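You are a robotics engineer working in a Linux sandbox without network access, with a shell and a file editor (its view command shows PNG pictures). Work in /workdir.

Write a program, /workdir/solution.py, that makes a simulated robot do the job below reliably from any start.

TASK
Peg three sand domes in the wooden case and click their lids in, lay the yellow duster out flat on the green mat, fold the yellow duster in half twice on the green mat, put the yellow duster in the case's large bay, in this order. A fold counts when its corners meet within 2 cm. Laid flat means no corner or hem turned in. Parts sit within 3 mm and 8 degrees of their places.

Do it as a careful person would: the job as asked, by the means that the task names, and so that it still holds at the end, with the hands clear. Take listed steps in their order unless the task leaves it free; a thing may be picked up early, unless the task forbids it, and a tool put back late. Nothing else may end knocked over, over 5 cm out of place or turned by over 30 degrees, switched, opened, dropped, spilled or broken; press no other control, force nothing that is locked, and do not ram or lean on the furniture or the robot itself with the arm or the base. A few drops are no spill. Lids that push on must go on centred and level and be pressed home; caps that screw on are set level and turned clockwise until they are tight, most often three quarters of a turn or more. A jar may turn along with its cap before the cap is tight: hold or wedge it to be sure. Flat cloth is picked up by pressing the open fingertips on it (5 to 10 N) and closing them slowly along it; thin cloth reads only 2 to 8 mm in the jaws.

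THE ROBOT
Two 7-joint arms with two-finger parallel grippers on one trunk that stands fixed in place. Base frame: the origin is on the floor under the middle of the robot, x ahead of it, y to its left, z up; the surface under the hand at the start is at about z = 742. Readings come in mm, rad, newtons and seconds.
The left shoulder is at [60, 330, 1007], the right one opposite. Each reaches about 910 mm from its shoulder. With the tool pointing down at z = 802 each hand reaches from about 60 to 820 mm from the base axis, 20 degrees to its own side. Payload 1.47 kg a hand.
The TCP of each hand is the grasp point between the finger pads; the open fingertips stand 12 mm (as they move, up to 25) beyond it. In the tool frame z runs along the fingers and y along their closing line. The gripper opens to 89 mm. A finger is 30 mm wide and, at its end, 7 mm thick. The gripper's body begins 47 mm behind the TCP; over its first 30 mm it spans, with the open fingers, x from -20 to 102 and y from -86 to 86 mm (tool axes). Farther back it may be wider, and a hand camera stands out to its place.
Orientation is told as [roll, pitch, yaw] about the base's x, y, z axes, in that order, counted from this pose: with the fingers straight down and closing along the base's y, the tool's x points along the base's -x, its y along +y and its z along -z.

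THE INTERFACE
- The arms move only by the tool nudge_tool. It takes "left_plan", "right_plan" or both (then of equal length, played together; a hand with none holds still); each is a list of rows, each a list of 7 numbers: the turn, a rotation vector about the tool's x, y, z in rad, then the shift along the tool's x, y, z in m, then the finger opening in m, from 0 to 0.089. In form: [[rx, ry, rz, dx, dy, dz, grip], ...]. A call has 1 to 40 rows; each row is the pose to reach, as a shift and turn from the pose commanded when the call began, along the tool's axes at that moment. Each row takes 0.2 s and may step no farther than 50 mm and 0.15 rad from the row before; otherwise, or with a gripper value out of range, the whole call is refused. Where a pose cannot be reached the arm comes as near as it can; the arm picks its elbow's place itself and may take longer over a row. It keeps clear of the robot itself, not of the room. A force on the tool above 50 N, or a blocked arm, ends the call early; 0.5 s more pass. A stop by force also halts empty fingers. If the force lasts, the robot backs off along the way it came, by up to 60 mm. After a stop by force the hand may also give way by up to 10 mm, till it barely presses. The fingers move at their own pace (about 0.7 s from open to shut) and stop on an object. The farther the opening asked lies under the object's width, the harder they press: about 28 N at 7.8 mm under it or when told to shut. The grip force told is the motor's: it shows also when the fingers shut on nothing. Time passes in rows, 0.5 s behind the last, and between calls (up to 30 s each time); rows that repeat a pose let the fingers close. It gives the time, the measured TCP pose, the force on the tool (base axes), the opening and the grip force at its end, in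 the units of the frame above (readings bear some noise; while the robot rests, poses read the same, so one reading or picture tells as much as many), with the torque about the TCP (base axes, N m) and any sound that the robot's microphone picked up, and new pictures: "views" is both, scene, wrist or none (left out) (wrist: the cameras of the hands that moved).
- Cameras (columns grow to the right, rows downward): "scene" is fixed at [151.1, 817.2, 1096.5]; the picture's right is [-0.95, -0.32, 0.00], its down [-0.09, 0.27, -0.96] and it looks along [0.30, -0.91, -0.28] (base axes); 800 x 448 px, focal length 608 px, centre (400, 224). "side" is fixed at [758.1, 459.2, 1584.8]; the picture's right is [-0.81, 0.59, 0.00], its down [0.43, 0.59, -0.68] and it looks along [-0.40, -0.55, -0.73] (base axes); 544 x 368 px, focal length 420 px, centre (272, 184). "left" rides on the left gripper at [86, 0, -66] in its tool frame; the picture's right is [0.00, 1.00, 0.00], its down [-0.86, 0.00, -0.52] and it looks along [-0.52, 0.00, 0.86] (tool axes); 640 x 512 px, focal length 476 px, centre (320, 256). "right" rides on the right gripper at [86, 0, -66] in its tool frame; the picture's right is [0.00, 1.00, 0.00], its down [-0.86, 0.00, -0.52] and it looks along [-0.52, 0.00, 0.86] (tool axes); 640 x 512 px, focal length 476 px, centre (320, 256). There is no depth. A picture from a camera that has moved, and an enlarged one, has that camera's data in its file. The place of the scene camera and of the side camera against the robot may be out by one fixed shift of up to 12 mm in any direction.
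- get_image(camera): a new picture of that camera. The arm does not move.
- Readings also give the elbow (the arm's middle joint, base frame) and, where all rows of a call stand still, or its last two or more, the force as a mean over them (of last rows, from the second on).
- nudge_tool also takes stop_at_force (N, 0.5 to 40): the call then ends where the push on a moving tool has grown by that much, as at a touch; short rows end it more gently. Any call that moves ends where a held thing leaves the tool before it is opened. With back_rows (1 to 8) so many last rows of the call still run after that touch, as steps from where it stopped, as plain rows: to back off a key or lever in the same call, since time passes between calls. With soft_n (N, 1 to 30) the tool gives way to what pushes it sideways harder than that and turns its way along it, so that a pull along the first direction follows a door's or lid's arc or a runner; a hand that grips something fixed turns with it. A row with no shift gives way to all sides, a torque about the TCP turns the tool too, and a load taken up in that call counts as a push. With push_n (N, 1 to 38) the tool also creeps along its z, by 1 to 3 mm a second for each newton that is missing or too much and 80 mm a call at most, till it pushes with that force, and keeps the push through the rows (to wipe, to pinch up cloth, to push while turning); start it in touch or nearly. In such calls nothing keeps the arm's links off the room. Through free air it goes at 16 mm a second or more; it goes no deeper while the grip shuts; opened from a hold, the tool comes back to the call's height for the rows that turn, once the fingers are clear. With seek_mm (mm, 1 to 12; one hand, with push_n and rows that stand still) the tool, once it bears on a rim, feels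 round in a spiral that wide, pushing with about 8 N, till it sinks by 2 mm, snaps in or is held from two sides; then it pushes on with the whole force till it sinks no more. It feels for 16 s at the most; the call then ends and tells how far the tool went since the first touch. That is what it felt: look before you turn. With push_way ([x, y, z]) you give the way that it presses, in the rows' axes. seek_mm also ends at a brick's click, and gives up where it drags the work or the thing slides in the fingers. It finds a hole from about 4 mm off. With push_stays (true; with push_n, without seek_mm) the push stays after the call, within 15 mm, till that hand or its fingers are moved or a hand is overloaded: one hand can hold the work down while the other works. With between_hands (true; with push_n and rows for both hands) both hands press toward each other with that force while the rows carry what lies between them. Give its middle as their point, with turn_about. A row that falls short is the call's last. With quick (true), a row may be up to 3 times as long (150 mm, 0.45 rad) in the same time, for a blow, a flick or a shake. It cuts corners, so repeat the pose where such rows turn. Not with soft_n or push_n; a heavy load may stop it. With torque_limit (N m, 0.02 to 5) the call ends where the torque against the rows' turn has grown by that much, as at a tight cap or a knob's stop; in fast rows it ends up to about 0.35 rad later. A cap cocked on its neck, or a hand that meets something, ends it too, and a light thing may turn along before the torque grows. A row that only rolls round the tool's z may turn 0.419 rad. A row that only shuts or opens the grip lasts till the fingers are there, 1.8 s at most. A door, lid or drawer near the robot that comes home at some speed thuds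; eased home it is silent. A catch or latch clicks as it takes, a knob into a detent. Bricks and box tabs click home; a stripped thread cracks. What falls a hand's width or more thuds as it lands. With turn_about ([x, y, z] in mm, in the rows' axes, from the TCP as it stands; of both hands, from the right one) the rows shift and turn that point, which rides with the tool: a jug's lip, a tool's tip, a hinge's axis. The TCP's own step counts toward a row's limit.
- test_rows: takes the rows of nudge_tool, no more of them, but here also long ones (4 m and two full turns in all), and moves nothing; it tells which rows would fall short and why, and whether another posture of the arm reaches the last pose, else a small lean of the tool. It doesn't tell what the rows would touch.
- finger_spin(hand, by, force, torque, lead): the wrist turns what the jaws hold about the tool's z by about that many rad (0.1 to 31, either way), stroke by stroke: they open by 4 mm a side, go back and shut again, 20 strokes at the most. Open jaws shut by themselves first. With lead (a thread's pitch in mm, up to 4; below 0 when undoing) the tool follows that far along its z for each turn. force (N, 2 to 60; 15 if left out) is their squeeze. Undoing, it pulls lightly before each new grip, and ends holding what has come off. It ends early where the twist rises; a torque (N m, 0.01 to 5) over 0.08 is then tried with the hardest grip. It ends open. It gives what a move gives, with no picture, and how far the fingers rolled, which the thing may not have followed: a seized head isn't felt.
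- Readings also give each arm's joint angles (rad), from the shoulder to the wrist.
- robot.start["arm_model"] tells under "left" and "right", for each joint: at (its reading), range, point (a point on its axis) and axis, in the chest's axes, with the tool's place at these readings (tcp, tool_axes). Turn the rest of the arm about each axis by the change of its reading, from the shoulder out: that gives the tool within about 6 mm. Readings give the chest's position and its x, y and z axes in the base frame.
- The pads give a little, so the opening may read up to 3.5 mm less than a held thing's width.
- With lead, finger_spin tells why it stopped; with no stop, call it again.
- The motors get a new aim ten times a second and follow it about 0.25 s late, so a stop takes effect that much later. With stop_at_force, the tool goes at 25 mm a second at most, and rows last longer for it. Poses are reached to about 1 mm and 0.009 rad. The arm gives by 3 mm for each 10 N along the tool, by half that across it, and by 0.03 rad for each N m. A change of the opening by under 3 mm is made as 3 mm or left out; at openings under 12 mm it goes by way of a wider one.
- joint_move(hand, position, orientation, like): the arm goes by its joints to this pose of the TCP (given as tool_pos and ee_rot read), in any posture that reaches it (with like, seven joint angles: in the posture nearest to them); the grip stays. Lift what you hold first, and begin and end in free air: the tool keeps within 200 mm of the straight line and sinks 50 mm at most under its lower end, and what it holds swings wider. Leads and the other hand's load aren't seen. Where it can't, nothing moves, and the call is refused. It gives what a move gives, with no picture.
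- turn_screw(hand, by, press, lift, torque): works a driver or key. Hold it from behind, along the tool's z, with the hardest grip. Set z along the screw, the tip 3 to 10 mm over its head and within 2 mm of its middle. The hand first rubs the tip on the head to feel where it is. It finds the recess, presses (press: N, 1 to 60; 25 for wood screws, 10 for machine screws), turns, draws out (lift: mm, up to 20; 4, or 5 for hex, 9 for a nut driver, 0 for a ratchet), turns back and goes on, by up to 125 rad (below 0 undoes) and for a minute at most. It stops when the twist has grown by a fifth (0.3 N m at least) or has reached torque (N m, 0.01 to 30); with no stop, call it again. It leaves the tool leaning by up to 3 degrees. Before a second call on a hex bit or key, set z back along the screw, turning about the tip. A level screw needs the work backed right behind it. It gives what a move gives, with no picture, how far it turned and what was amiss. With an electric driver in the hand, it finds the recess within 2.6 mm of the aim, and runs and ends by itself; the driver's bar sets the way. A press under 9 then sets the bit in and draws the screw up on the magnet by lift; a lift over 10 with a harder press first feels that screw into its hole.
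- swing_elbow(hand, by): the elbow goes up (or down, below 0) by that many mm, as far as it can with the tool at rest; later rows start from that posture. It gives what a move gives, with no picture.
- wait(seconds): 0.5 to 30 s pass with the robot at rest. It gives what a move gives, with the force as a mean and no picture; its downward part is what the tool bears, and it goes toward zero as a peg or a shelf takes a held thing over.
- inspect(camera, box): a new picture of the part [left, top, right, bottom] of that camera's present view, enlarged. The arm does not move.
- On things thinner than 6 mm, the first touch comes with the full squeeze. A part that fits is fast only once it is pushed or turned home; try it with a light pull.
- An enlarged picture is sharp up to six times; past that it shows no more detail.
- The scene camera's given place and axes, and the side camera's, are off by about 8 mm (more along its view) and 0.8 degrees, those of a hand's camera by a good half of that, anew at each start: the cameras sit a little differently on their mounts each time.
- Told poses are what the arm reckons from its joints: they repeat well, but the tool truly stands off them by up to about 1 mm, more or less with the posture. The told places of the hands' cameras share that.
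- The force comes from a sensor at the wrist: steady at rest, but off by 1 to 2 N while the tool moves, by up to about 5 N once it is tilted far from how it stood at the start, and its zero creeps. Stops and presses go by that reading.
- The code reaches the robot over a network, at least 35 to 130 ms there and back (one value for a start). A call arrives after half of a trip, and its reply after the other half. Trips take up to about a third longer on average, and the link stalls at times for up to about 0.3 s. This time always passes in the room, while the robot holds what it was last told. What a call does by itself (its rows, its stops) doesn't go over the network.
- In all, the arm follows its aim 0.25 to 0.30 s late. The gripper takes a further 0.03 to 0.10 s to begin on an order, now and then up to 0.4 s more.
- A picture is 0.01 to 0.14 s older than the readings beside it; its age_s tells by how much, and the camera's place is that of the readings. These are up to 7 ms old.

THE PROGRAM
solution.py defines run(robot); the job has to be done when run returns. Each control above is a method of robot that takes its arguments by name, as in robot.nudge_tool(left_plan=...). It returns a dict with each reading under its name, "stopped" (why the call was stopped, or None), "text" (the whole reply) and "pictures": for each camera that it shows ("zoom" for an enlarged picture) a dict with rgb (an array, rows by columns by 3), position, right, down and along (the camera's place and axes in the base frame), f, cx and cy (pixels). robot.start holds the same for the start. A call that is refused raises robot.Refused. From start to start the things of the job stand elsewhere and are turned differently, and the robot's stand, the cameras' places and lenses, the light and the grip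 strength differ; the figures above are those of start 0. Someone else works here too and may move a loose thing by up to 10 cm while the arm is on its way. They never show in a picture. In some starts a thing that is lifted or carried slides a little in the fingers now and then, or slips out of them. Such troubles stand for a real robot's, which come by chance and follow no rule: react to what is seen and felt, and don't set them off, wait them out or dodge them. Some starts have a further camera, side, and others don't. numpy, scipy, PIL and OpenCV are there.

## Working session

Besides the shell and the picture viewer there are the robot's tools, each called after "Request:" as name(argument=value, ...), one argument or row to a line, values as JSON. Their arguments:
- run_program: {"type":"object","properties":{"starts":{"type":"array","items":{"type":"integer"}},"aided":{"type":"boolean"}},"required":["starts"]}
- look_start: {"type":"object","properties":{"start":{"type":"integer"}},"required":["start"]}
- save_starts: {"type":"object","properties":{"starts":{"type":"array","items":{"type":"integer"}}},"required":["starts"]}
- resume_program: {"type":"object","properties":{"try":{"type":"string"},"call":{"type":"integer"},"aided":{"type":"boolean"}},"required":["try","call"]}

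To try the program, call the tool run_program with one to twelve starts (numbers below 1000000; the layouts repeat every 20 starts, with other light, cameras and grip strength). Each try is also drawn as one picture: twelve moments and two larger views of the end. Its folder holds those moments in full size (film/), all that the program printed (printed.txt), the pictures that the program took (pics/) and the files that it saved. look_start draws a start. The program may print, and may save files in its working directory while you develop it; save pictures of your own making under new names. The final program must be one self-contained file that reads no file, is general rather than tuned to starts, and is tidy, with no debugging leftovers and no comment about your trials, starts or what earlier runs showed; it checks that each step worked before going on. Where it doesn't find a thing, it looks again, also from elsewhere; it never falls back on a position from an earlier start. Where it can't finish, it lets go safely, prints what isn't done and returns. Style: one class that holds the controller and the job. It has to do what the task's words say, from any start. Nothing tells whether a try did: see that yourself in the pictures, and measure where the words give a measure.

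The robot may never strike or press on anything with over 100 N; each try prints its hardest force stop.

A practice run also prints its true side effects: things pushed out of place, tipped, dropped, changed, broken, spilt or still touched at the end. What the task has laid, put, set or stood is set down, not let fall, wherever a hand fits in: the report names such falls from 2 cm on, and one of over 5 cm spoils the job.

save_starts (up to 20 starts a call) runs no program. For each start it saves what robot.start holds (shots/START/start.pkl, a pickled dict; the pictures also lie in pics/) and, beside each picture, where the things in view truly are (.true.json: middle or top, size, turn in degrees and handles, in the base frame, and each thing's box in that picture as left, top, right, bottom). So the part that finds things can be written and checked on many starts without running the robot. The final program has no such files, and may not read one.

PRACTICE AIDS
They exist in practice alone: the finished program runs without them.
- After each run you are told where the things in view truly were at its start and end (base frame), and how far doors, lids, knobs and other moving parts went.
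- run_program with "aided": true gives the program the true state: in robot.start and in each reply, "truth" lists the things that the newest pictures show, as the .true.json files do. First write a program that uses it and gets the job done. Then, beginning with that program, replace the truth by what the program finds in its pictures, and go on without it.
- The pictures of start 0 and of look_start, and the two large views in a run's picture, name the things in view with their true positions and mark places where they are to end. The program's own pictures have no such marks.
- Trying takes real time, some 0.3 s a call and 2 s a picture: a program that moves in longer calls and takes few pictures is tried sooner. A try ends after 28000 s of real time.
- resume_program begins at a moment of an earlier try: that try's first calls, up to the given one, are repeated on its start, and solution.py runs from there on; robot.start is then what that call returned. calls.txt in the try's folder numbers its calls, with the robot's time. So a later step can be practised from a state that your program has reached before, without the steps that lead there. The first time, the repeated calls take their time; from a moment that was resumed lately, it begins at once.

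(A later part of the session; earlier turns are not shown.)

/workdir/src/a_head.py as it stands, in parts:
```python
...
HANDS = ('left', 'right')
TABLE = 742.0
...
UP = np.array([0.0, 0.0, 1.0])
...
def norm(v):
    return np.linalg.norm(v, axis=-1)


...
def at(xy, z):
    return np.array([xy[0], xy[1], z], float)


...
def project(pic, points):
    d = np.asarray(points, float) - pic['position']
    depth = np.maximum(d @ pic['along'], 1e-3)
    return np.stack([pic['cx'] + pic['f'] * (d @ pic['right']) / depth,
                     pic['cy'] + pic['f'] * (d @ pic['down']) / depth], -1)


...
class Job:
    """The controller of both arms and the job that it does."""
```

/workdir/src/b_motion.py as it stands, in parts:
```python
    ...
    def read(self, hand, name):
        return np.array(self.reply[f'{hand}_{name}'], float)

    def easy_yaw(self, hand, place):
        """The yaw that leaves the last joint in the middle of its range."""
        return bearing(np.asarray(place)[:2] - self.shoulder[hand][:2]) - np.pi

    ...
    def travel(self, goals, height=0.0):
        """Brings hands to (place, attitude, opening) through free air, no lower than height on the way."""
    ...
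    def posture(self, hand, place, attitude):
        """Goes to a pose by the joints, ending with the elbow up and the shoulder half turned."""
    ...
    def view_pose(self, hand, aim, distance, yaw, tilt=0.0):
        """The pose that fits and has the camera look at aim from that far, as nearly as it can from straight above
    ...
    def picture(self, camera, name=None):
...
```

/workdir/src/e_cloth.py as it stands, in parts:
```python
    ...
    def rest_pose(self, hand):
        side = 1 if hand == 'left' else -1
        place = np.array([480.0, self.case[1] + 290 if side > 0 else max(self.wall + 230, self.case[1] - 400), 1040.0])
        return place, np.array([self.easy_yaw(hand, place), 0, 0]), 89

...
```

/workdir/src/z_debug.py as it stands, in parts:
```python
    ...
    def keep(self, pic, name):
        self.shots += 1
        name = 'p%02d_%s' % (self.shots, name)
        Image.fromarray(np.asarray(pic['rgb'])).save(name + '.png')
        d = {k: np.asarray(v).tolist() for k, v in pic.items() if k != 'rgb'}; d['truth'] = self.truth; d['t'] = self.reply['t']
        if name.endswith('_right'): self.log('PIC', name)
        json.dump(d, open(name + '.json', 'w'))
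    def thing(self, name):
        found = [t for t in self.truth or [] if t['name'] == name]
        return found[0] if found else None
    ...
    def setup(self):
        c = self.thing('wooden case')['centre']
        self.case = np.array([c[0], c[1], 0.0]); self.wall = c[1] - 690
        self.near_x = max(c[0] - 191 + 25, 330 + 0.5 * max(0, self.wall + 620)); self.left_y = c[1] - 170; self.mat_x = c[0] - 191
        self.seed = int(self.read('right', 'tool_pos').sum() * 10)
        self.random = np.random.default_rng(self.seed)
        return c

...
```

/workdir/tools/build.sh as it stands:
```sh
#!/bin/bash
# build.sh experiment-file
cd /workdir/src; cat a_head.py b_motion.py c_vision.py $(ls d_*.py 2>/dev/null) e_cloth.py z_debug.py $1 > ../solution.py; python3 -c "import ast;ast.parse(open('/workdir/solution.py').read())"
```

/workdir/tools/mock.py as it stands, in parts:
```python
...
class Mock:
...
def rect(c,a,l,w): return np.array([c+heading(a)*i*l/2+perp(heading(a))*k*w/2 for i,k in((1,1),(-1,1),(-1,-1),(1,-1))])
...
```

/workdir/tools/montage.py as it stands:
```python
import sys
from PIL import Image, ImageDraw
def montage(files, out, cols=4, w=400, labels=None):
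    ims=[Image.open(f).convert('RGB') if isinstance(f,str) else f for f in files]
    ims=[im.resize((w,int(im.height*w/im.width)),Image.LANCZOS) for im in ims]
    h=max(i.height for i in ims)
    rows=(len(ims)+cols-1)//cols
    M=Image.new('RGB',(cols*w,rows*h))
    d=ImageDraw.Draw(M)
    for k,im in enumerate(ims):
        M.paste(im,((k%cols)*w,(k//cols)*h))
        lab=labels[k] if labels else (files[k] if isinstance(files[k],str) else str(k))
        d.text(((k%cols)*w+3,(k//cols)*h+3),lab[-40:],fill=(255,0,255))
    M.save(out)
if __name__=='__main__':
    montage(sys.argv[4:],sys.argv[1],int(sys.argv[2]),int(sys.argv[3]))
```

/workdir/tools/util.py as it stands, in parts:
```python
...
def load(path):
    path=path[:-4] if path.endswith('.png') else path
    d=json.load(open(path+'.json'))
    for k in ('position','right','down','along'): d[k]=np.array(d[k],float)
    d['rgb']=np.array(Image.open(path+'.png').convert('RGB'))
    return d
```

View /workdir/tmp/a.png

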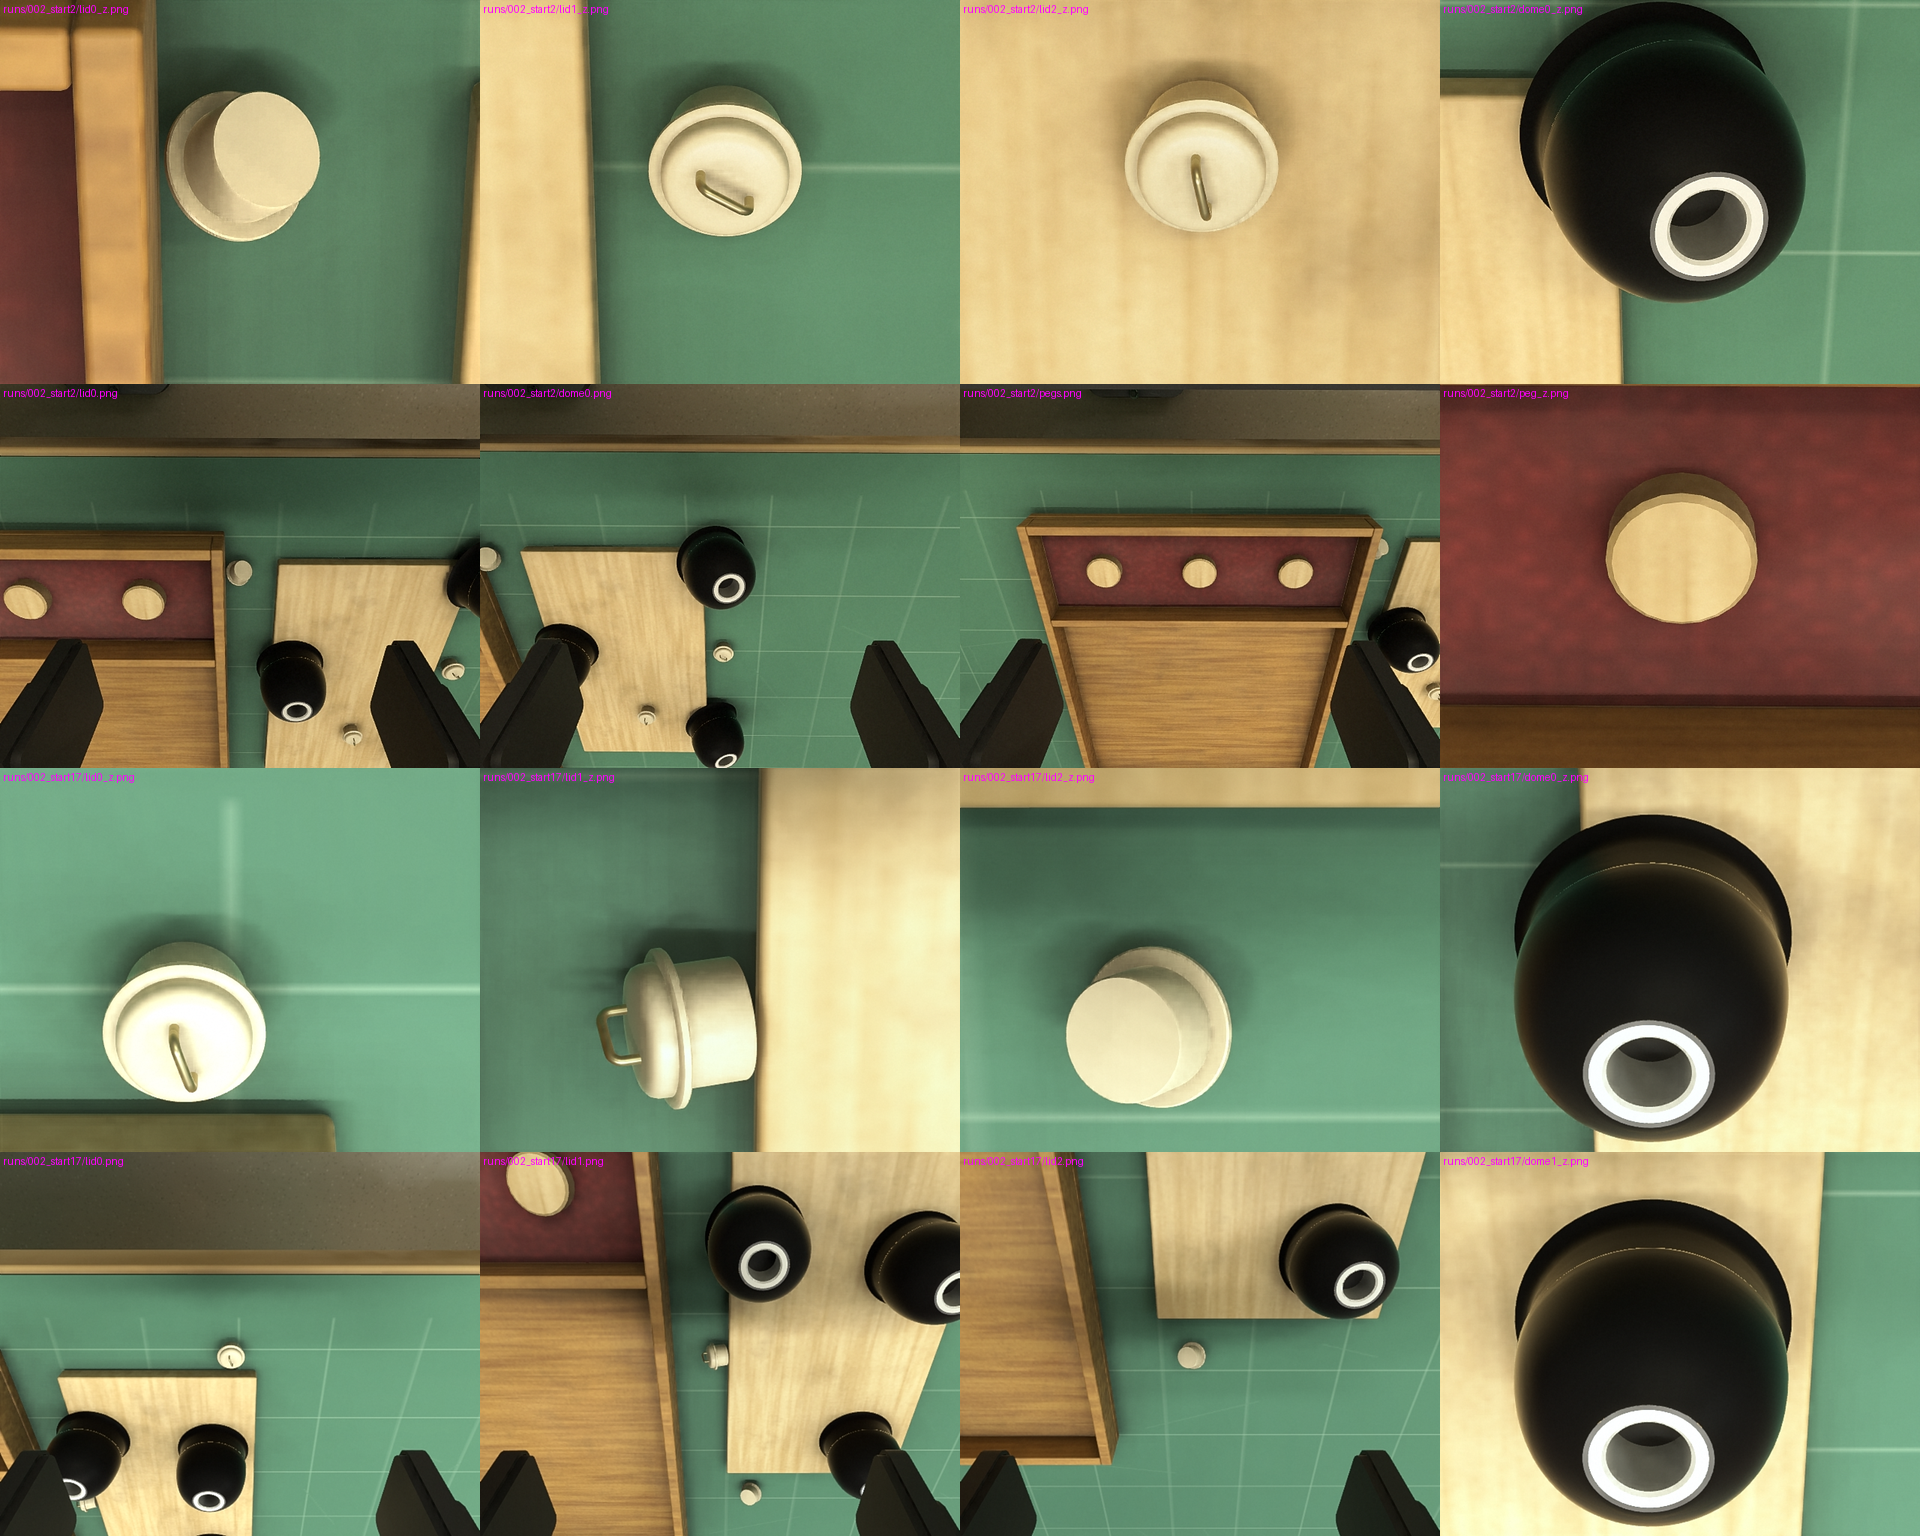

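```bash
cd /workdir; python3 - <<'EOF'
import pickle
s=pickle.load(open('shots/0/start.pkl','rb'))
print(s['arm_model']['left']['range'], s['arm_model']['right']['range'])
EOF
cat > src/x_survey.py <<'EOF'

    def zoom(self, hand, aim, half, name):
        pic = self.picture(hand, name)
        u, v = project(pic, aim); k = half * pic['f'] / norm(aim - pic['position'])
        box = [int(max(u - 1.25 * k, 0)), int(max(v - k, 0)), int(min(u + 1.25 * k, 640)), int(min(v + k, 512))]
        z = self.robot.inspect(camera=hand, box=box)['pictures']['zoom']
        self.keep(z, name + '_zoom')

    def test(self):
        T = list(self.truth); rng = np.random.default_rng(int(self.read('right', 'tool_pos').sum()))
        board = np.array(self.thing('dome board')['centre']); case = np.array(self.thing('wooden case')['centre'])
        self.posture('left', *self.view_pose('left', at([450, 260], TABLE), 560, -1.5 * np.pi))
        self.posture('right', *self.view_pose('right', at([490, -200], TABLE), 560, -1.5 * np.pi))
        for h in HANDS: self.picture(h, 'A')
        self.setup()
        self.travel({'left': (*self.view_pose('left', at(board - [0, 25, 0], TABLE), 360, -np.pi), 89),
                     'right': (*self.view_pose('right', at([500, case[1] - 340], TABLE), 360, -np.pi, 0.3), 89)}, 860)
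        for h in HANDS: self.picture(h, 'B')
        self.travel({'right': self.rest_pose('right')}, 860)
        L = 'left'
        aim = at(case[:2] - [112, 0], 756)
        self.travel({L: (*self.view_pose(L, aim, 260, -np.pi), 89)}, 860)
        self.zoom(L, aim, 80, 'pegs')
        for k, t in enumerate([t for t in T if t['name'].endswith(('dome', 'lid'))]):
            lid = t['name'].endswith('lid'); name = ('lid%d' if lid else 'dome%d') % k
            aim = np.array(t['centre']) + [*rng.normal(0, 1.5, 2), 0]
            easy = self.easy_yaw(L, aim)
            self.travel({L: (*self.view_pose(L, aim, 220, easy), 89)})
            self.zoom(L, aim, 20 if lid else 42, name + 'top')
            self.travel({L: (aim + UP * (80 if lid else 70), np.array([easy + rng.uniform(-1.5, 1.5), 0, 0]), 22 if lid else 54)})
            self.zoom(L, aim, 16 if lid else 38, name + 'hover')


def run(robot):
    import traceback, io, contextlib
    job = Job(robot)
    with open('log.txt', 'w') as f, contextlib.redirect_stdout(f):
        try:
            job.test()
        except Exception:
            print(traceback.format_exc())
    print('real %.0f' % (time.time() - job.t0))
EOF
tools/build.sh x_survey.py; cat > tools/mock2.py <<'EOF'
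from mock import *
import os; os.chdir('/workdir/tmp')
Mock.inspect=lambda s,camera,box:{'pictures':{'zoom':{}}}
for k in map(int,sys.argv[1:]):
    m=Mock(k); j=Job(m); m.job=j; j.say=lambda *a:None; j.keep=lambda *a:None
    m.polys=[rect(np.array([400,0]),0,10,10)]; print('==',k); j.test(); print(m.r['t'])
EOF
python3 tools/mock2.py $(seq 0 19)
```

```text
[[-3.05433, 3.05433], [-2.02458, 2.05949], [-3.05433, 3.05433], [-0.05236, 3.15905], [-3.05433, 3.05433], [-1.65806, 3.10669], [-3.05433, 3.05433]] [[-3.05433, 3.05433], [-2.02458, 2.05949], [-3.05433, 3.05433], [-0.05236, 3.15905], [-3.05433, 3.05433], [-1.65806, 3.10669], [-3.05433, 3.05433]]
== 0
   MISFIT left 58 [245. 291. 828.] [-2.13 -0.   -0.  ] span [132.] bend [0.92] roll [-1.22] wall [0.] {'quick': True}
   MISFIT left 27 [270. 281. 834.] [-2.3  -0.03 -0.03] span [163.] bend [0.85] roll [-1.03] wall [0.] {'quick': True}
25.700000000000003
== 1
   MISFIT left 32 [275. 327. 835.] [-2.05  0.   -0.  ] span [158.] bend [0.84] roll [-1.11] wall [0.] {'quick': True}
   MISFIT left 13 [285. 320. 842.] [-2.21 -0.02 -0.  ] span [177.] bend [0.86] roll [-0.97] wall [0.] {'quick': True}
24.900000000000002
== 2
   MISFIT left 29 [260. 417. 835.] [-4.1 -0.  -0. ] span [161.] bend [0.83] roll [1.36] wall [0.] {'quick': True}
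   MISFIT left 40 [261. 272. 828.] [-2.47 -0.   -0.  ] span [150.] bend [0.82] roll [-0.96] wall [0.] {'quick': True}
24.1
== 3
   MISFIT left 63 [243. 340. 828.] [-2.26 -0.   -0.  ] span [127.] bend [0.95] roll [-0.83] wall [0.] {'quick': True}
24.900000000000002
== 4
   MISFIT left 46 [257. 307. 835.] [-2.71  0.   -0.  ] span [144.] bend [0.91] roll [-0.55] wall [0.] {'quick': True}
   MISFIT left 14 [253. 189. 828.] [-5.19  0.   -0.  ] span [176.] bend [0.74] roll [1.41] wall [0.] {'quick': True}
28.100000000000005
== 5
25.700000000000003
== 6
24.900000000000002
== 7
28.1
== 8
24.1
== 9
   MISFIT left 47 [245. 399. 835.] [-3.36 -0.   -0.  ] span [143.] bend [0.91] roll [0.58] wall [0.] {'quick': True}
   MISFIT left 65 [240. 306. 828.] [-2.42  0.   -0.  ] span [125.] bend [0.96] roll [-0.86] wall [0.] {'quick': True}
23.3
== 10
27.300000000000004
== 11
24.900000000000002
== 12
   MISFIT left 44 [248. 396. 838.] [-4.26  0.   -0.  ] span [146.] bend [0.92] roll [1.46] wall [0.] {'quick': True}
   MISFIT left 19 [261. 392. 845.] [-4.1  -0.05 -0.  ] span [171.] bend [0.93] roll [1.24] wall [0.] {'quick': True}
   MISFIT left 57 [244. 314. 836.] [-3.51 -0.   -0.  ] span [133.] bend [0.98] roll [0.28] wall [0.] {'quick': True}
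   MISFIT left 20 [288. 340. 836.] [-4.36 -0.   -0.  ] span [170.] bend [0.8] roll [1.26] wall [0.] {'quick': True}
26.099999999999998
== 13
25.700000000000003
== 14
24.1
== 15
28.1
== 16
25.7
== 17
28.100000000000005
== 18
24.9
== 19
   MISFIT left 46 [249. 276. 838.] [-3.07 -0.   -0.  ] span [144.] bend [0.93] roll [-0.35] wall [0.] {'quick': True}
25.700000000000003
```

Request:
run_program(
  starts=[0,1,2,3,4,9,11,12,13,16,17,19],
  aided=true,
)

```text
start 0: the program ran to its end; ended at 8 s after 4 calls; force stops 0; side effects: none; picture: runs/016_start0/film.png
truly, at the start (base frame, mm): collared sand dome middle [306.0, 269.0, 768.0], turned -93.0 degrees; collared sand dome middle [374.0, 266.0, 768.0], turned -93.0 degrees; collared sand dome middle [450.0, 255.0, 768.0], turned -39.0 degrees; cast lid middle [303.0, 211.0, 756.0], turned -93.0 degrees; cast lid middle [246.0, 292.0, 748.0], turned -35.0 degrees; cast lid middle [448.0, 198.0, 756.0], turned -23.0 degrees; yellow duster middle [467.0, -279.0, 761.0], its own corners [[425.0, -302.0, 743.0], [341.0, -322.0, 744.0], [506.0, -220.0, 775.0], [587.0, -269.0, 743.0]], 21% lying open; green mat top [591.0, 10.0, 742.0], turned -90.0 degrees; case's large bay top [427.0, 50.0, 748.0], turned -90.0 degrees; wooden case middle [390.0, 50.0, 754.0], turned -90.0 degrees; dome board middle [372.0, 242.0, 746.0], turned -93.0 degrees
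truly, at the end (base frame, mm): collared sand dome middle [306.0, 269.0, 768.0], turned -93.0 degrees; collared sand dome middle [374.0, 266.0, 768.0], turned -93.0 degrees; collared sand dome middle [450.0, 255.0, 768.0], turned -39.0 degrees; cast lid middle [303.0, 211.0, 756.0], turned -93.0 degrees; cast lid middle [246.0, 292.0, 748.0], turned -35.0 degrees; cast lid middle [448.0, 198.0, 756.0], turned -23.0 degrees; yellow duster middle [467.0, -279.0, 761.0], its own corners [[425.0, -302.0, 743.0], [341.0, -322.0, 744.0], [506.0, -220.0, 775.0], [587.0, -269.0, 743.0]], 21% lying open; green mat top [591.0, 10.0, 742.0], turned -90.0 degrees; case's large bay top [427.0, 50.0, 748.0], turned -90.0 degrees
real 12

start 1: the program ran to its end; ended at 8 s after 4 calls; force stops 0; side effects: none; picture: runs/016_start1/film.png
truly, at the start (base frame, mm): collared sand dome middle [277.0, 323.0, 765.0], turned 115.0 degrees; collared sand dome middle [351.0, 274.0, 768.0], turned -93.0 degrees; collared sand dome middle [413.0, 213.0, 768.0], turned 176.0 degrees; cast lid middle [313.0, 218.0, 756.0], turned 22.0 degrees; cast lid middle [354.0, 230.0, 756.0], turned -62.0 degrees; cast lid middle [468.0, 299.0, 748.0], turned 117.0 degrees; yellow duster middle [547.0, -329.0, 764.0], its own corners [[528.0, -359.0, 743.0], [423.0, -359.0, 753.0], [534.0, -307.0, 789.0], [677.0, -332.0, 743.0]], 23% lying open; green mat top [591.0, 10.0, 742.0], turned -90.0 degrees; case's large bay top [427.0, 50.0, 748.0], turned -90.0 degrees; wooden case middle [390.0, 50.0, 754.0], turned -90.0 degrees; dome board middle [350.0, 250.0, 746.0], turned -93.0 degrees
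truly, at the end (base frame, mm): collared sand dome middle [277.0, 323.0, 765.0], turned 115.0 degrees; collared sand dome middle [351.0, 274.0, 768.0], turned -93.0 degrees; collared sand dome middle [413.0, 213.0, 768.0], turned 176.0 degrees; cast lid middle [313.0, 218.0, 756.0], turned 22.0 degrees; cast lid middle [354.0, 230.0, 756.0], turned -62.0 degrees; cast lid middle [468.0, 299.0, 748.0], turned 117.0 degrees; yellow duster middle [547.0, -329.0, 764.0], its own corners [[528.0, -359.0, 743.0], [423.0, -359.0, 753.0], [534.0, -307.0, 789.0], [677.0, -332.0, 743.0]], 23% lying open; green mat top [591.0, 10.0, 742.0], turned -90.0 degrees; case's large bay top [427.0, 50.0, 748.0], turned -90.0 degrees
real 10

start 2: the program ran to its end; ended at 8 s after 4 calls; force stops 0; side effects: none; picture: runs/016_start2/film.png
truly, at the start (base frame, mm): collared sand dome middle [260.0, 416.0, 765.0], turned 168.0 degrees; collared sand dome middle [332.0, 307.0, 768.0], turned 1.0 degrees; collared sand dome middle [414.0, 415.0, 766.0], turned -168.0 degrees; cast lid middle [261.0, 273.0, 748.0], turned 48.0 degrees; cast lid middle [337.0, 418.0, 748.0], turned -129.0 degrees; cast lid middle [398.0, 358.0, 756.0], turned 4.0 degrees; yellow duster middle [512.0, -210.0, 762.0], its own corners [[482.0, -251.0, 743.0], [385.0, -237.0, 751.0], [594.0, -178.0, 758.0], [651.0, -201.0, 743.0]], 25% lying open; green mat top [591.0, 110.0, 742.0], turned -90.0 degrees; case's large bay top [427.0, 150.0, 748.0], turned -90.0 degrees; wooden case middle [390.0, 150.0, 754.0], turned -90.0 degrees; dome board middle [355.0, 350.0, 746.0], turned -90.0 degrees
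truly, at the end (base frame, mm): collared sand dome middle [260.0, 416.0, 765.0], turned 168.0 degrees; collared sand dome middle [332.0, 307.0, 768.0], turned 1.0 degrees; collared sand dome middle [414.0, 415.0, 766.0], turned -168.0 degrees; cast lid middle [261.0, 273.0, 748.0], turned 48.0 degrees; cast lid middle [337.0, 418.0, 748.0], turned -129.0 degrees; cast lid middle [398.0, 358.0, 756.0], turned 4.0 degrees; yellow duster middle [512.0, -210.0, 762.0], its own corners [[482.0, -251.0, 743.0], [385.0, -237.0, 751.0], [594.0, -178.0, 758.0], [651.0, -201.0, 743.0]], 25% lying open; green mat top [591.0, 110.0, 742.0], turned -90.0 degrees; case's large bay top [427.0, 150.0, 748.0], turned -90.0 degrees
real 12

start 3: the program ran to its end; ended at 8 s after 4 calls; force stops 0; side effects: none; picture: runs/016_start3/film.png
truly, at the start (base frame, mm): collared sand dome middle [300.0, 387.0, 768.0], turned -23.0 degrees; collared sand dome middle [461.0, 329.0, 768.0], turned 34.0 degrees; collared sand dome middle [462.0, 416.0, 765.0], turned -151.0 degrees; cast lid middle [333.0, 292.0, 756.0], turned 151.0 degrees; cast lid middle [381.0, 327.0, 756.0], turned 108.0 degrees; cast lid middle [244.0, 340.0, 748.0], turned 178.0 degrees; yellow duster middle [509.0, -168.0, 767.0], its own corners [[488.0, -177.0, 743.0], [392.0, -188.0, 764.0], [631.0, -206.0, 763.0], [620.0, -197.0, 743.0]], 22% lying open; green mat top [592.0, 110.0, 742.0], turned -90.0 degrees; case's large bay top [427.0, 150.0, 748.0], turned -90.0 degrees; wooden case middle [390.0, 150.0, 754.0], turned -90.0 degrees; dome board middle [376.0, 345.0, 746.0], turned -88.0 degrees
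truly, at the end (base frame, mm): collared sand dome middle [300.0, 387.0, 768.0], turned -23.0 degrees; collared sand dome middle [461.0, 329.0, 768.0], turned 34.0 degrees; collared sand dome middle [462.0, 416.0, 765.0], turned -151.0 degrees; cast lid middle [333.0, 292.0, 756.0], turned 151.0 degrees; cast lid middle [381.0, 327.0, 756.0], turned 108.0 degrees; cast lid middle [244.0, 340.0, 748.0], turned 178.0 degrees; yellow duster middle [509.0, -168.0, 767.0], its own corners [[488.0, -177.0, 743.0], [392.0, -188.0, 764.0], [631.0, -206.0, 763.0], [620.0, -197.0, 743.0]], 22% lying open; green mat top [592.0, 110.0, 742.0], turned -90.0 degrees; case's large bay top [427.0, 150.0, 748.0], turned -90.0 degrees
real 14

start 4: the program ran to its end; ended at 8 s after 4 calls; force stops 0; side effects: none; picture: runs/016_start4/film.png
truly, at the start (base frame, mm): collared sand dome middle [256.0, 309.0, 765.0], turned -124.0 degrees; collared sand dome middle [355.0, 274.0, 768.0], turned -90.0 degrees; collared sand dome middle [469.0, 269.0, 765.0], turned -32.0 degrees; cast lid middle [312.0, 216.0, 756.0], turned -46.0 degrees; cast lid middle [251.0, 188.0, 748.0], turned 120.0 degrees; cast lid middle [352.0, 224.0, 756.0], turned 47.0 degrees; yellow duster middle [535.0, -333.0, 761.0], its own corners [[525.0, -357.0, 743.0], [410.0, -370.0, 752.0], [497.0, -377.0, 743.0], [664.0, -325.0, 743.0]], 30% lying open; green mat top [591.0, 10.0, 742.0], turned -90.0 degrees; case's large bay top [427.0, 50.0, 748.0], turned -90.0 degrees; wooden case middle [390.0, 50.0, 754.0], turned -90.0 degrees; dome board middle [355.0, 250.0, 746.0], turned -90.0 degrees
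truly, at the end (base frame, mm): collared sand dome middle [256.0, 309.0, 765.0], turned -124.0 degrees; collared sand dome middle [355.0, 274.0, 768.0], turned -90.0 degrees; collared sand dome middle [469.0, 269.0, 765.0], turned -32.0 degrees; cast lid middle [312.0, 216.0, 756.0], turned -46.0 degrees; cast lid middle [251.0, 188.0, 748.0], turned 120.0 degrees; cast lid middle [352.0, 224.0, 756.0], turned 47.0 degrees; yellow duster middle [535.0, -333.0, 761.0], its own corners [[525.0, -357.0, 743.0], [410.0, -370.0, 752.0], [497.0, -377.0, 743.0], [664.0, -325.0, 743.0]], 30% lying open; green mat top [591.0, 10.0, 742.0], turned -90.0 degrees; case's large bay top [427.0, 50.0, 748.0], turned -90.0 degrees
real 10

start 9: the program ran to its end; ended at 8 s after 4 calls; force stops 0; side effects: none; picture: runs/016_start9/film.png
truly, at the start (base frame, mm): collared sand dome middle [247.0, 399.0, 765.0], turned -72.0 degrees; collared sand dome middle [387.0, 418.0, 765.0], turned 94.0 degrees; collared sand dome middle [452.0, 333.0, 768.0], turned 135.0 degrees; cast lid middle [241.0, 308.0, 748.0], turned -22.0 degrees; cast lid middle [382.0, 355.0, 756.0], turned -175.0 degrees; cast lid middle [305.0, 360.0, 756.0], turned -171.0 degrees; yellow duster middle [525.0, -189.0, 764.0], its own corners [[491.0, -193.0, 743.0], [405.0, -155.0, 761.0], [576.0, -141.0, 785.0], [635.0, -256.0, 743.0]], 25% lying open; green mat top [591.0, 110.0, 742.0], turned -90.0 degrees; case's large bay top [427.0, 150.0, 748.0], turned -90.0 degrees; wooden case middle [390.0, 150.0, 754.0], turned -90.0 degrees; dome board middle [355.0, 350.0, 746.0], turned -90.0 degrees
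truly, at the end (base frame, mm): collared sand dome middle [247.0, 399.0, 765.0], turned -72.0 degrees; collared sand dome middle [387.0, 418.0, 765.0], turned 94.0 degrees; collared sand dome middle [452.0, 333.0, 768.0], turned 135.0 degrees; cast lid middle [241.0, 308.0, 748.0], turned -22.0 degrees; cast lid middle [382.0, 355.0, 756.0], turned -175.0 degrees; cast lid middle [305.0, 360.0, 756.0], turned -171.0 degrees; yellow duster middle [525.0, -189.0, 764.0], its own corners [[491.0, -193.0, 743.0], [405.0, -155.0, 761.0], [576.0, -141.0, 785.0], [635.0, -256.0, 743.0]], 25% lying open; green mat top [591.0, 110.0, 742.0], turned -90.0 degrees; case's large bay top [427.0, 150.0, 748.0], turned -90.0 degrees
real 13

start 11: the program ran to its end; ended at 8 s after 4 calls; force stops 0; side effects: none; picture: runs/016_start11/film.png
truly, at the start (base frame, mm): collared sand dome middle [433.0, 450.0, 765.0], turned 34.0 degrees; collared sand dome middle [548.0, 441.0, 768.0], turned -93.0 degrees; collared sand dome middle [615.0, 465.0, 768.0], turned 93.0 degrees; cast lid middle [524.0, 385.0, 756.0], turned 25.0 degrees; cast lid middle [542.0, 339.0, 748.0], turned -48.0 degrees; cast lid middle [438.0, 399.0, 749.0], turned 108.0 degrees; yellow duster middle [601.0, -155.0, 763.0], its own corners [[566.0, -184.0, 743.0], [510.0, -121.0, 755.0], [673.0, -129.0, 764.0], [690.0, -229.0, 743.0]], 21% lying open; green mat top [741.0, 160.0, 742.0], turned -90.0 degrees; case's large bay top [577.0, 200.0, 748.0], turned -90.0 degrees; dome board middle [546.0, 417.0, 746.0], turned -93.0 degrees; wooden case middle [540.0, 200.0, 754.0], turned -90.0 degrees
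truly, at the end (base frame, mm): collared sand dome middle [433.0, 450.0, 765.0], turned 34.0 degrees; collared sand dome middle [548.0, 441.0, 768.0], turned -93.0 degrees; collared sand dome middle [615.0, 465.0, 768.0], turned 93.0 degrees; cast lid middle [524.0, 385.0, 756.0], turned 25.0 degrees; cast lid middle [542.0, 339.0, 748.0], turned -48.0 degrees; cast lid middle [438.0, 399.0, 749.0], turned 108.0 degrees; yellow duster middle [601.0, -155.0, 763.0], its own corners [[566.0, -184.0, 743.0], [510.0, -121.0, 755.0], [673.0, -129.0, 764.0], [690.0, -229.0, 743.0]], 21% lying open; green mat top [741.0, 160.0, 742.0], turned -90.0 degrees; case's large bay top [577.0, 200.0, 748.0], turned -90.0 degrees
real 12

start 12: the program ran to its end; ended at 8 s after 4 calls; force stops 0; side effects: none; picture: runs/016_start12/film.png
truly, at the start (base frame, mm): collared sand dome middle [248.0, 396.0, 768.0], turned 69.0 degrees; collared sand dome middle [337.0, 372.0, 768.0], turned -97.0 degrees; collared sand dome middle [453.0, 380.0, 765.0], turned -165.0 degrees; cast lid middle [243.0, 313.0, 756.0], turned 6.0 degrees; cast lid middle [286.0, 344.0, 756.0], turned 179.0 degrees; cast lid middle [420.0, 288.0, 756.0], turned 125.0 degrees; yellow duster middle [449.0, -225.0, 766.0], its own corners [[423.0, -237.0, 743.0], [344.0, -265.0, 766.0], [508.0, -204.0, 778.0], [586.0, -217.0, 743.0]], 25% lying open; green mat top [592.0, 110.0, 742.0], turned -90.0 degrees; case's large bay top [427.0, 150.0, 748.0], turned -90.0 degrees; wooden case middle [390.0, 150.0, 754.0], turned -90.0 degrees; dome board middle [334.0, 349.0, 746.0], turned -97.0 degrees
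truly, at the end (base frame, mm): collared sand dome middle [248.0, 396.0, 768.0], turned 69.0 degrees; collared sand dome middle [337.0, 372.0, 768.0], turned -97.0 degrees; collared sand dome middle [453.0, 380.0, 765.0], turned -165.0 degrees; cast lid middle [243.0, 313.0, 756.0], turned 6.0 degrees; cast lid middle [286.0, 344.0, 756.0], turned 179.0 degrees; cast lid middle [420.0, 288.0, 756.0], turned 125.0 degrees; yellow duster middle [449.0, -225.0, 766.0], its own corners [[423.0, -237.0, 743.0], [344.0, -265.0, 766.0], [508.0, -204.0, 778.0], [586.0, -217.0, 743.0]], 25% lying open; green mat top [592.0, 110.0, 742.0], turned -90.0 degrees; case's large bay top [427.0, 150.0, 748.0], turned -90.0 degrees
real 12

start 13: the program ran to its end; ended at 8 s after 4 calls; force stops 0; side effects: none; picture: runs/016_start13/film.png
truly, at the start (base frame, mm): collared sand dome middle [369.0, 291.0, 768.0], turned 6.0 degrees; collared sand dome middle [368.0, 217.0, 768.0], turned -101.0 degrees; collared sand dome middle [553.0, 291.0, 768.0], turned 117.0 degrees; cast lid middle [561.0, 212.0, 749.0], turned 26.0 degrees; cast lid middle [471.0, 174.0, 748.0], turned -125.0 degrees; cast lid middle [434.0, 319.0, 748.0], turned 56.0 degrees; yellow duster middle [544.0, -340.0, 763.0], its own corners [[526.0, -365.0, 743.0], [427.0, -418.0, 757.0], [511.0, -357.0, 796.0], [676.0, -335.0, 744.0]], 28% lying open; green mat top [691.0, 10.0, 742.0], turned -90.0 degrees; case's large bay top [527.0, 50.0, 748.0], turned -90.0 degrees; wooden case middle [490.0, 50.0, 754.0], turned -90.0 degrees; dome board middle [455.0, 250.0, 746.0], turned -90.0 degrees
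truly, at the end (base frame, mm): collared sand dome middle [369.0, 291.0, 768.0], turned 6.0 degrees; collared sand dome middle [368.0, 217.0, 768.0], turned -101.0 degrees; collared sand dome middle [553.0, 291.0, 768.0], turned 117.0 degrees; cast lid middle [561.0, 212.0, 749.0], turned 26.0 degrees; cast lid middle [471.0, 174.0, 748.0], turned -125.0 degrees; cast lid middle [434.0, 319.0, 748.0], turned 56.0 degrees; yellow duster middle [544.0, -340.0, 763.0], its own corners [[526.0, -365.0, 743.0], [427.0, -418.0, 757.0], [511.0, -357.0, 796.0], [676.0, -335.0, 744.0]], 28% lying open; green mat top [691.0, 10.0, 742.0], turned -90.0 degrees; case's large bay top [527.0, 50.0, 748.0], turned -90.0 degrees
real 13

start 16: the program ran to its end; ended at 9 s after 4 calls; force stops 0; side effects: none; picture: runs/016_start16/film.png
truly, at the start (base frame, mm): collared sand dome middle [353.0, 412.0, 765.0], turned -12.0 degrees; collared sand dome middle [494.0, 421.0, 765.0], turned 83.0 degrees; collared sand dome middle [574.0, 385.0, 765.0], turned 27.0 degrees; cast lid middle [347.0, 313.0, 748.0], turned -37.0 degrees; cast lid middle [462.0, 278.0, 748.0], turned -108.0 degrees; cast lid middle [554.0, 304.0, 756.0], turned 1.0 degrees; yellow duster middle [577.0, -243.0, 763.0], its own corners [[565.0, -259.0, 743.0], [457.0, -271.0, 753.0], [519.0, -285.0, 777.0], [701.0, -265.0, 744.0]], 30% lying open; green mat top [691.0, 110.0, 742.0], turned -90.0 degrees; case's large bay top [527.0, 150.0, 748.0], turned -90.0 degrees; dome board middle [459.0, 356.0, 746.0], turned -94.0 degrees; wooden case middle [490.0, 150.0, 754.0], turned -90.0 degrees
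truly, at the end (base frame, mm): collared sand dome middle [353.0, 412.0, 765.0], turned -12.0 degrees; collared sand dome middle [494.0, 421.0, 765.0], turned 83.0 degrees; collared sand dome middle [574.0, 385.0, 765.0], turned 27.0 degrees; cast lid middle [347.0, 313.0, 748.0], turned -37.0 degrees; cast lid middle [462.0, 278.0, 748.0], turned -108.0 degrees; cast lid middle [554.0, 304.0, 756.0], turned 1.0 degrees; yellow duster middle [577.0, -243.0, 763.0], its own corners [[565.0, -259.0, 743.0], [457.0, -271.0, 753.0], [519.0, -285.0, 777.0], [701.0, -265.0, 744.0]], 30% lying open; green mat top [691.0, 110.0, 742.0], turned -90.0 degrees; case's large bay top [527.0, 150.0, 748.0], turned -90.0 degrees
real 14

start 17: the program ran to its end; ended at 8 s after 4 calls; force stops 0; side effects: none; picture: runs/016_start17/film.png
truly, at the start (base frame, mm): collared sand dome middle [401.0, 206.0, 768.0], turned -103.0 degrees; collared sand dome middle [411.0, 279.0, 768.0], turned -171.0 degrees; collared sand dome middle [523.0, 274.0, 768.0], turned -90.0 degrees; cast lid middle [342.0, 291.0, 748.0], turned 9.0 degrees; cast lid middle [463.0, 187.0, 749.0], turned 22.0 degrees; cast lid middle [578.0, 212.0, 748.0], turned 147.0 degrees; yellow duster middle [635.0, -268.0, 762.0], its own corners [[630.0, -280.0, 743.0], [534.0, -302.0, 754.0], [596.0, -286.0, 786.0], [774.0, -266.0, 743.0]], 26% lying open; green mat top [691.0, 10.0, 742.0], turned -90.0 degrees; case's large bay top [527.0, 50.0, 748.0], turned -90.0 degrees; wooden case middle [490.0, 50.0, 754.0], turned -90.0 degrees; dome board middle [455.0, 250.0, 746.0], turned -90.0 degrees
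truly, at the end (base frame, mm): collared sand dome middle [401.0, 206.0, 768.0], turned -103.0 degrees; collared sand dome middle [411.0, 279.0, 768.0], turned -171.0 degrees; collared sand dome middle [523.0, 274.0, 768.0], turned -90.0 degrees; cast lid middle [342.0, 291.0, 748.0], turned 9.0 degrees; cast lid middle [463.0, 187.0, 749.0], turned 22.0 degrees; cast lid middle [578.0, 212.0, 748.0], turned 147.0 degrees; yellow duster middle [635.0, -268.0, 762.0], its own corners [[630.0, -280.0, 743.0], [534.0, -302.0, 754.0], [596.0, -286.0, 786.0], [774.0, -266.0, 743.0]], 26% lying open; green mat top [691.0, 10.0, 742.0], turned -90.0 degrees; case's large bay top [527.0, 50.0, 748.0], turned -90.0 degrees
real 13

start 19: the program ran to its end; ended at 5 s after 4 calls; force stops 0; side effects: none; picture: runs/016_start19/film.png
truly, at the start (base frame, mm): collared sand dome middle [252.0, 276.0, 768.0], turned -88.0 degrees; collared sand dome middle [320.0, 278.0, 768.0], turned -88.0 degrees; collared sand dome middle [402.0, 323.0, 766.0], turned 36.0 degrees; cast lid middle [375.0, 251.0, 756.0], turned -58.0 degrees; cast lid middle [341.0, 236.0, 756.0], turned -151.0 degrees; cast lid middle [433.0, 176.0, 749.0], turned 117.0 degrees; yellow duster middle [475.0, -291.0, 766.0], its own corners [[445.0, -295.0, 743.0], [360.0, -302.0, 761.0], [527.0, -279.0, 771.0], [586.0, -325.0, 743.0]], 19% lying open; green mat top [591.0, 10.0, 742.0], turned -90.0 degrees; case's large bay top [427.0, 50.0, 748.0], turned -90.0 degrees; wooden case middle [390.0, 50.0, 754.0], turned -90.0 degrees; dome board middle [321.0, 254.0, 746.0], turned -88.0 degrees
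truly, at the end (base frame, mm): collared sand dome middle [252.0, 276.0, 768.0], turned -88.0 degrees; collared sand dome middle [320.0, 278.0, 768.0], turned -88.0 degrees; collared sand dome middle [402.0, 323.0, 766.0], turned 36.0 degrees; cast lid middle [375.0, 251.0, 756.0], turned -58.0 degrees; cast lid middle [341.0, 236.0, 756.0], turned -151.0 degrees; cast lid middle [433.0, 176.0, 749.0], turned 117.0 degrees; yellow duster middle [475.0, -291.0, 766.0], its own corners [[445.0, -295.0, 743.0], [360.0, -302.0, 761.0], [527.0, -279.0, 771.0], [586.0, -325.0, 743.0]], 19% lying open; green mat top [591.0, 10.0, 742.0], turned -90.0 degrees; case's large bay top [427.0, 50.0, 748.0], turned -90.0 degrees
real 9
```

```bash
cd /workdir; tail -5 runs/016_start0/log.txt; python3 tools/montage.py tmp/a.png 4 480 runs/016_start{0,2,9,11,13,16,17,19}/p01*.png runs/016_start{0,2,11,17}/p02*.png
```

```text
  File "solution.py", line 901, in setup
    c = self.thing('wooden case')['centre']
        ~~~~~~~~~~~~~~~~~~~~~~~~~^^^^^^^^^^
TypeError: 'NoneType' object is not subscriptable
```

View /workdir/tmp/a.png

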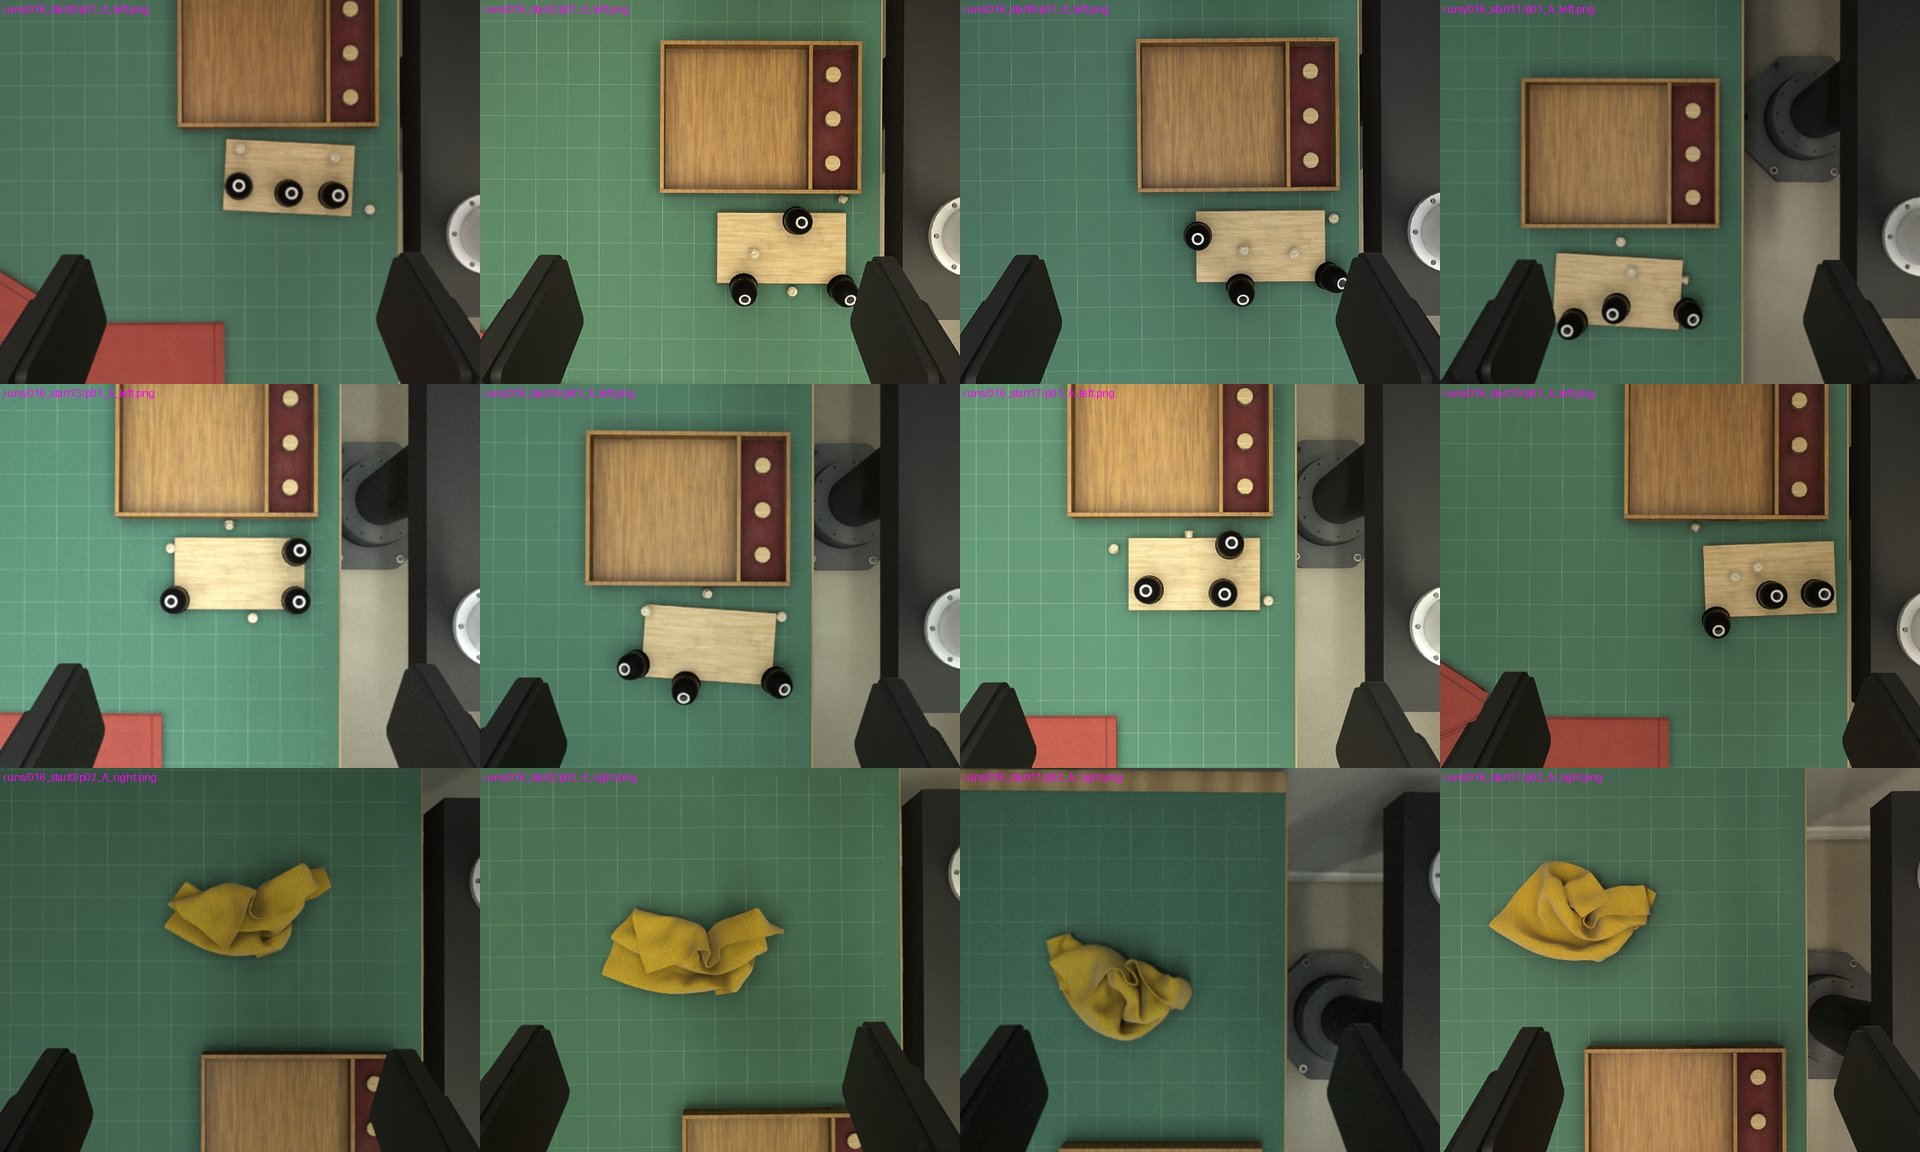

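```bash
cd /workdir; sed -i "s/        c = self.thing('wooden case')\['centre'\]/        c = [t for t in self.robot.start['truth'] if t['name'] == 'wooden case'][0]['centre']/" src/z_debug.py; sed -i 's/at(\[450, 260\], TABLE)/at([430, 210], TABLE)/' src/x_survey.py; tools/build.sh x_survey.py; python3 tools/mock2.py 5
```

```text
== 5
25.700000000000003
```

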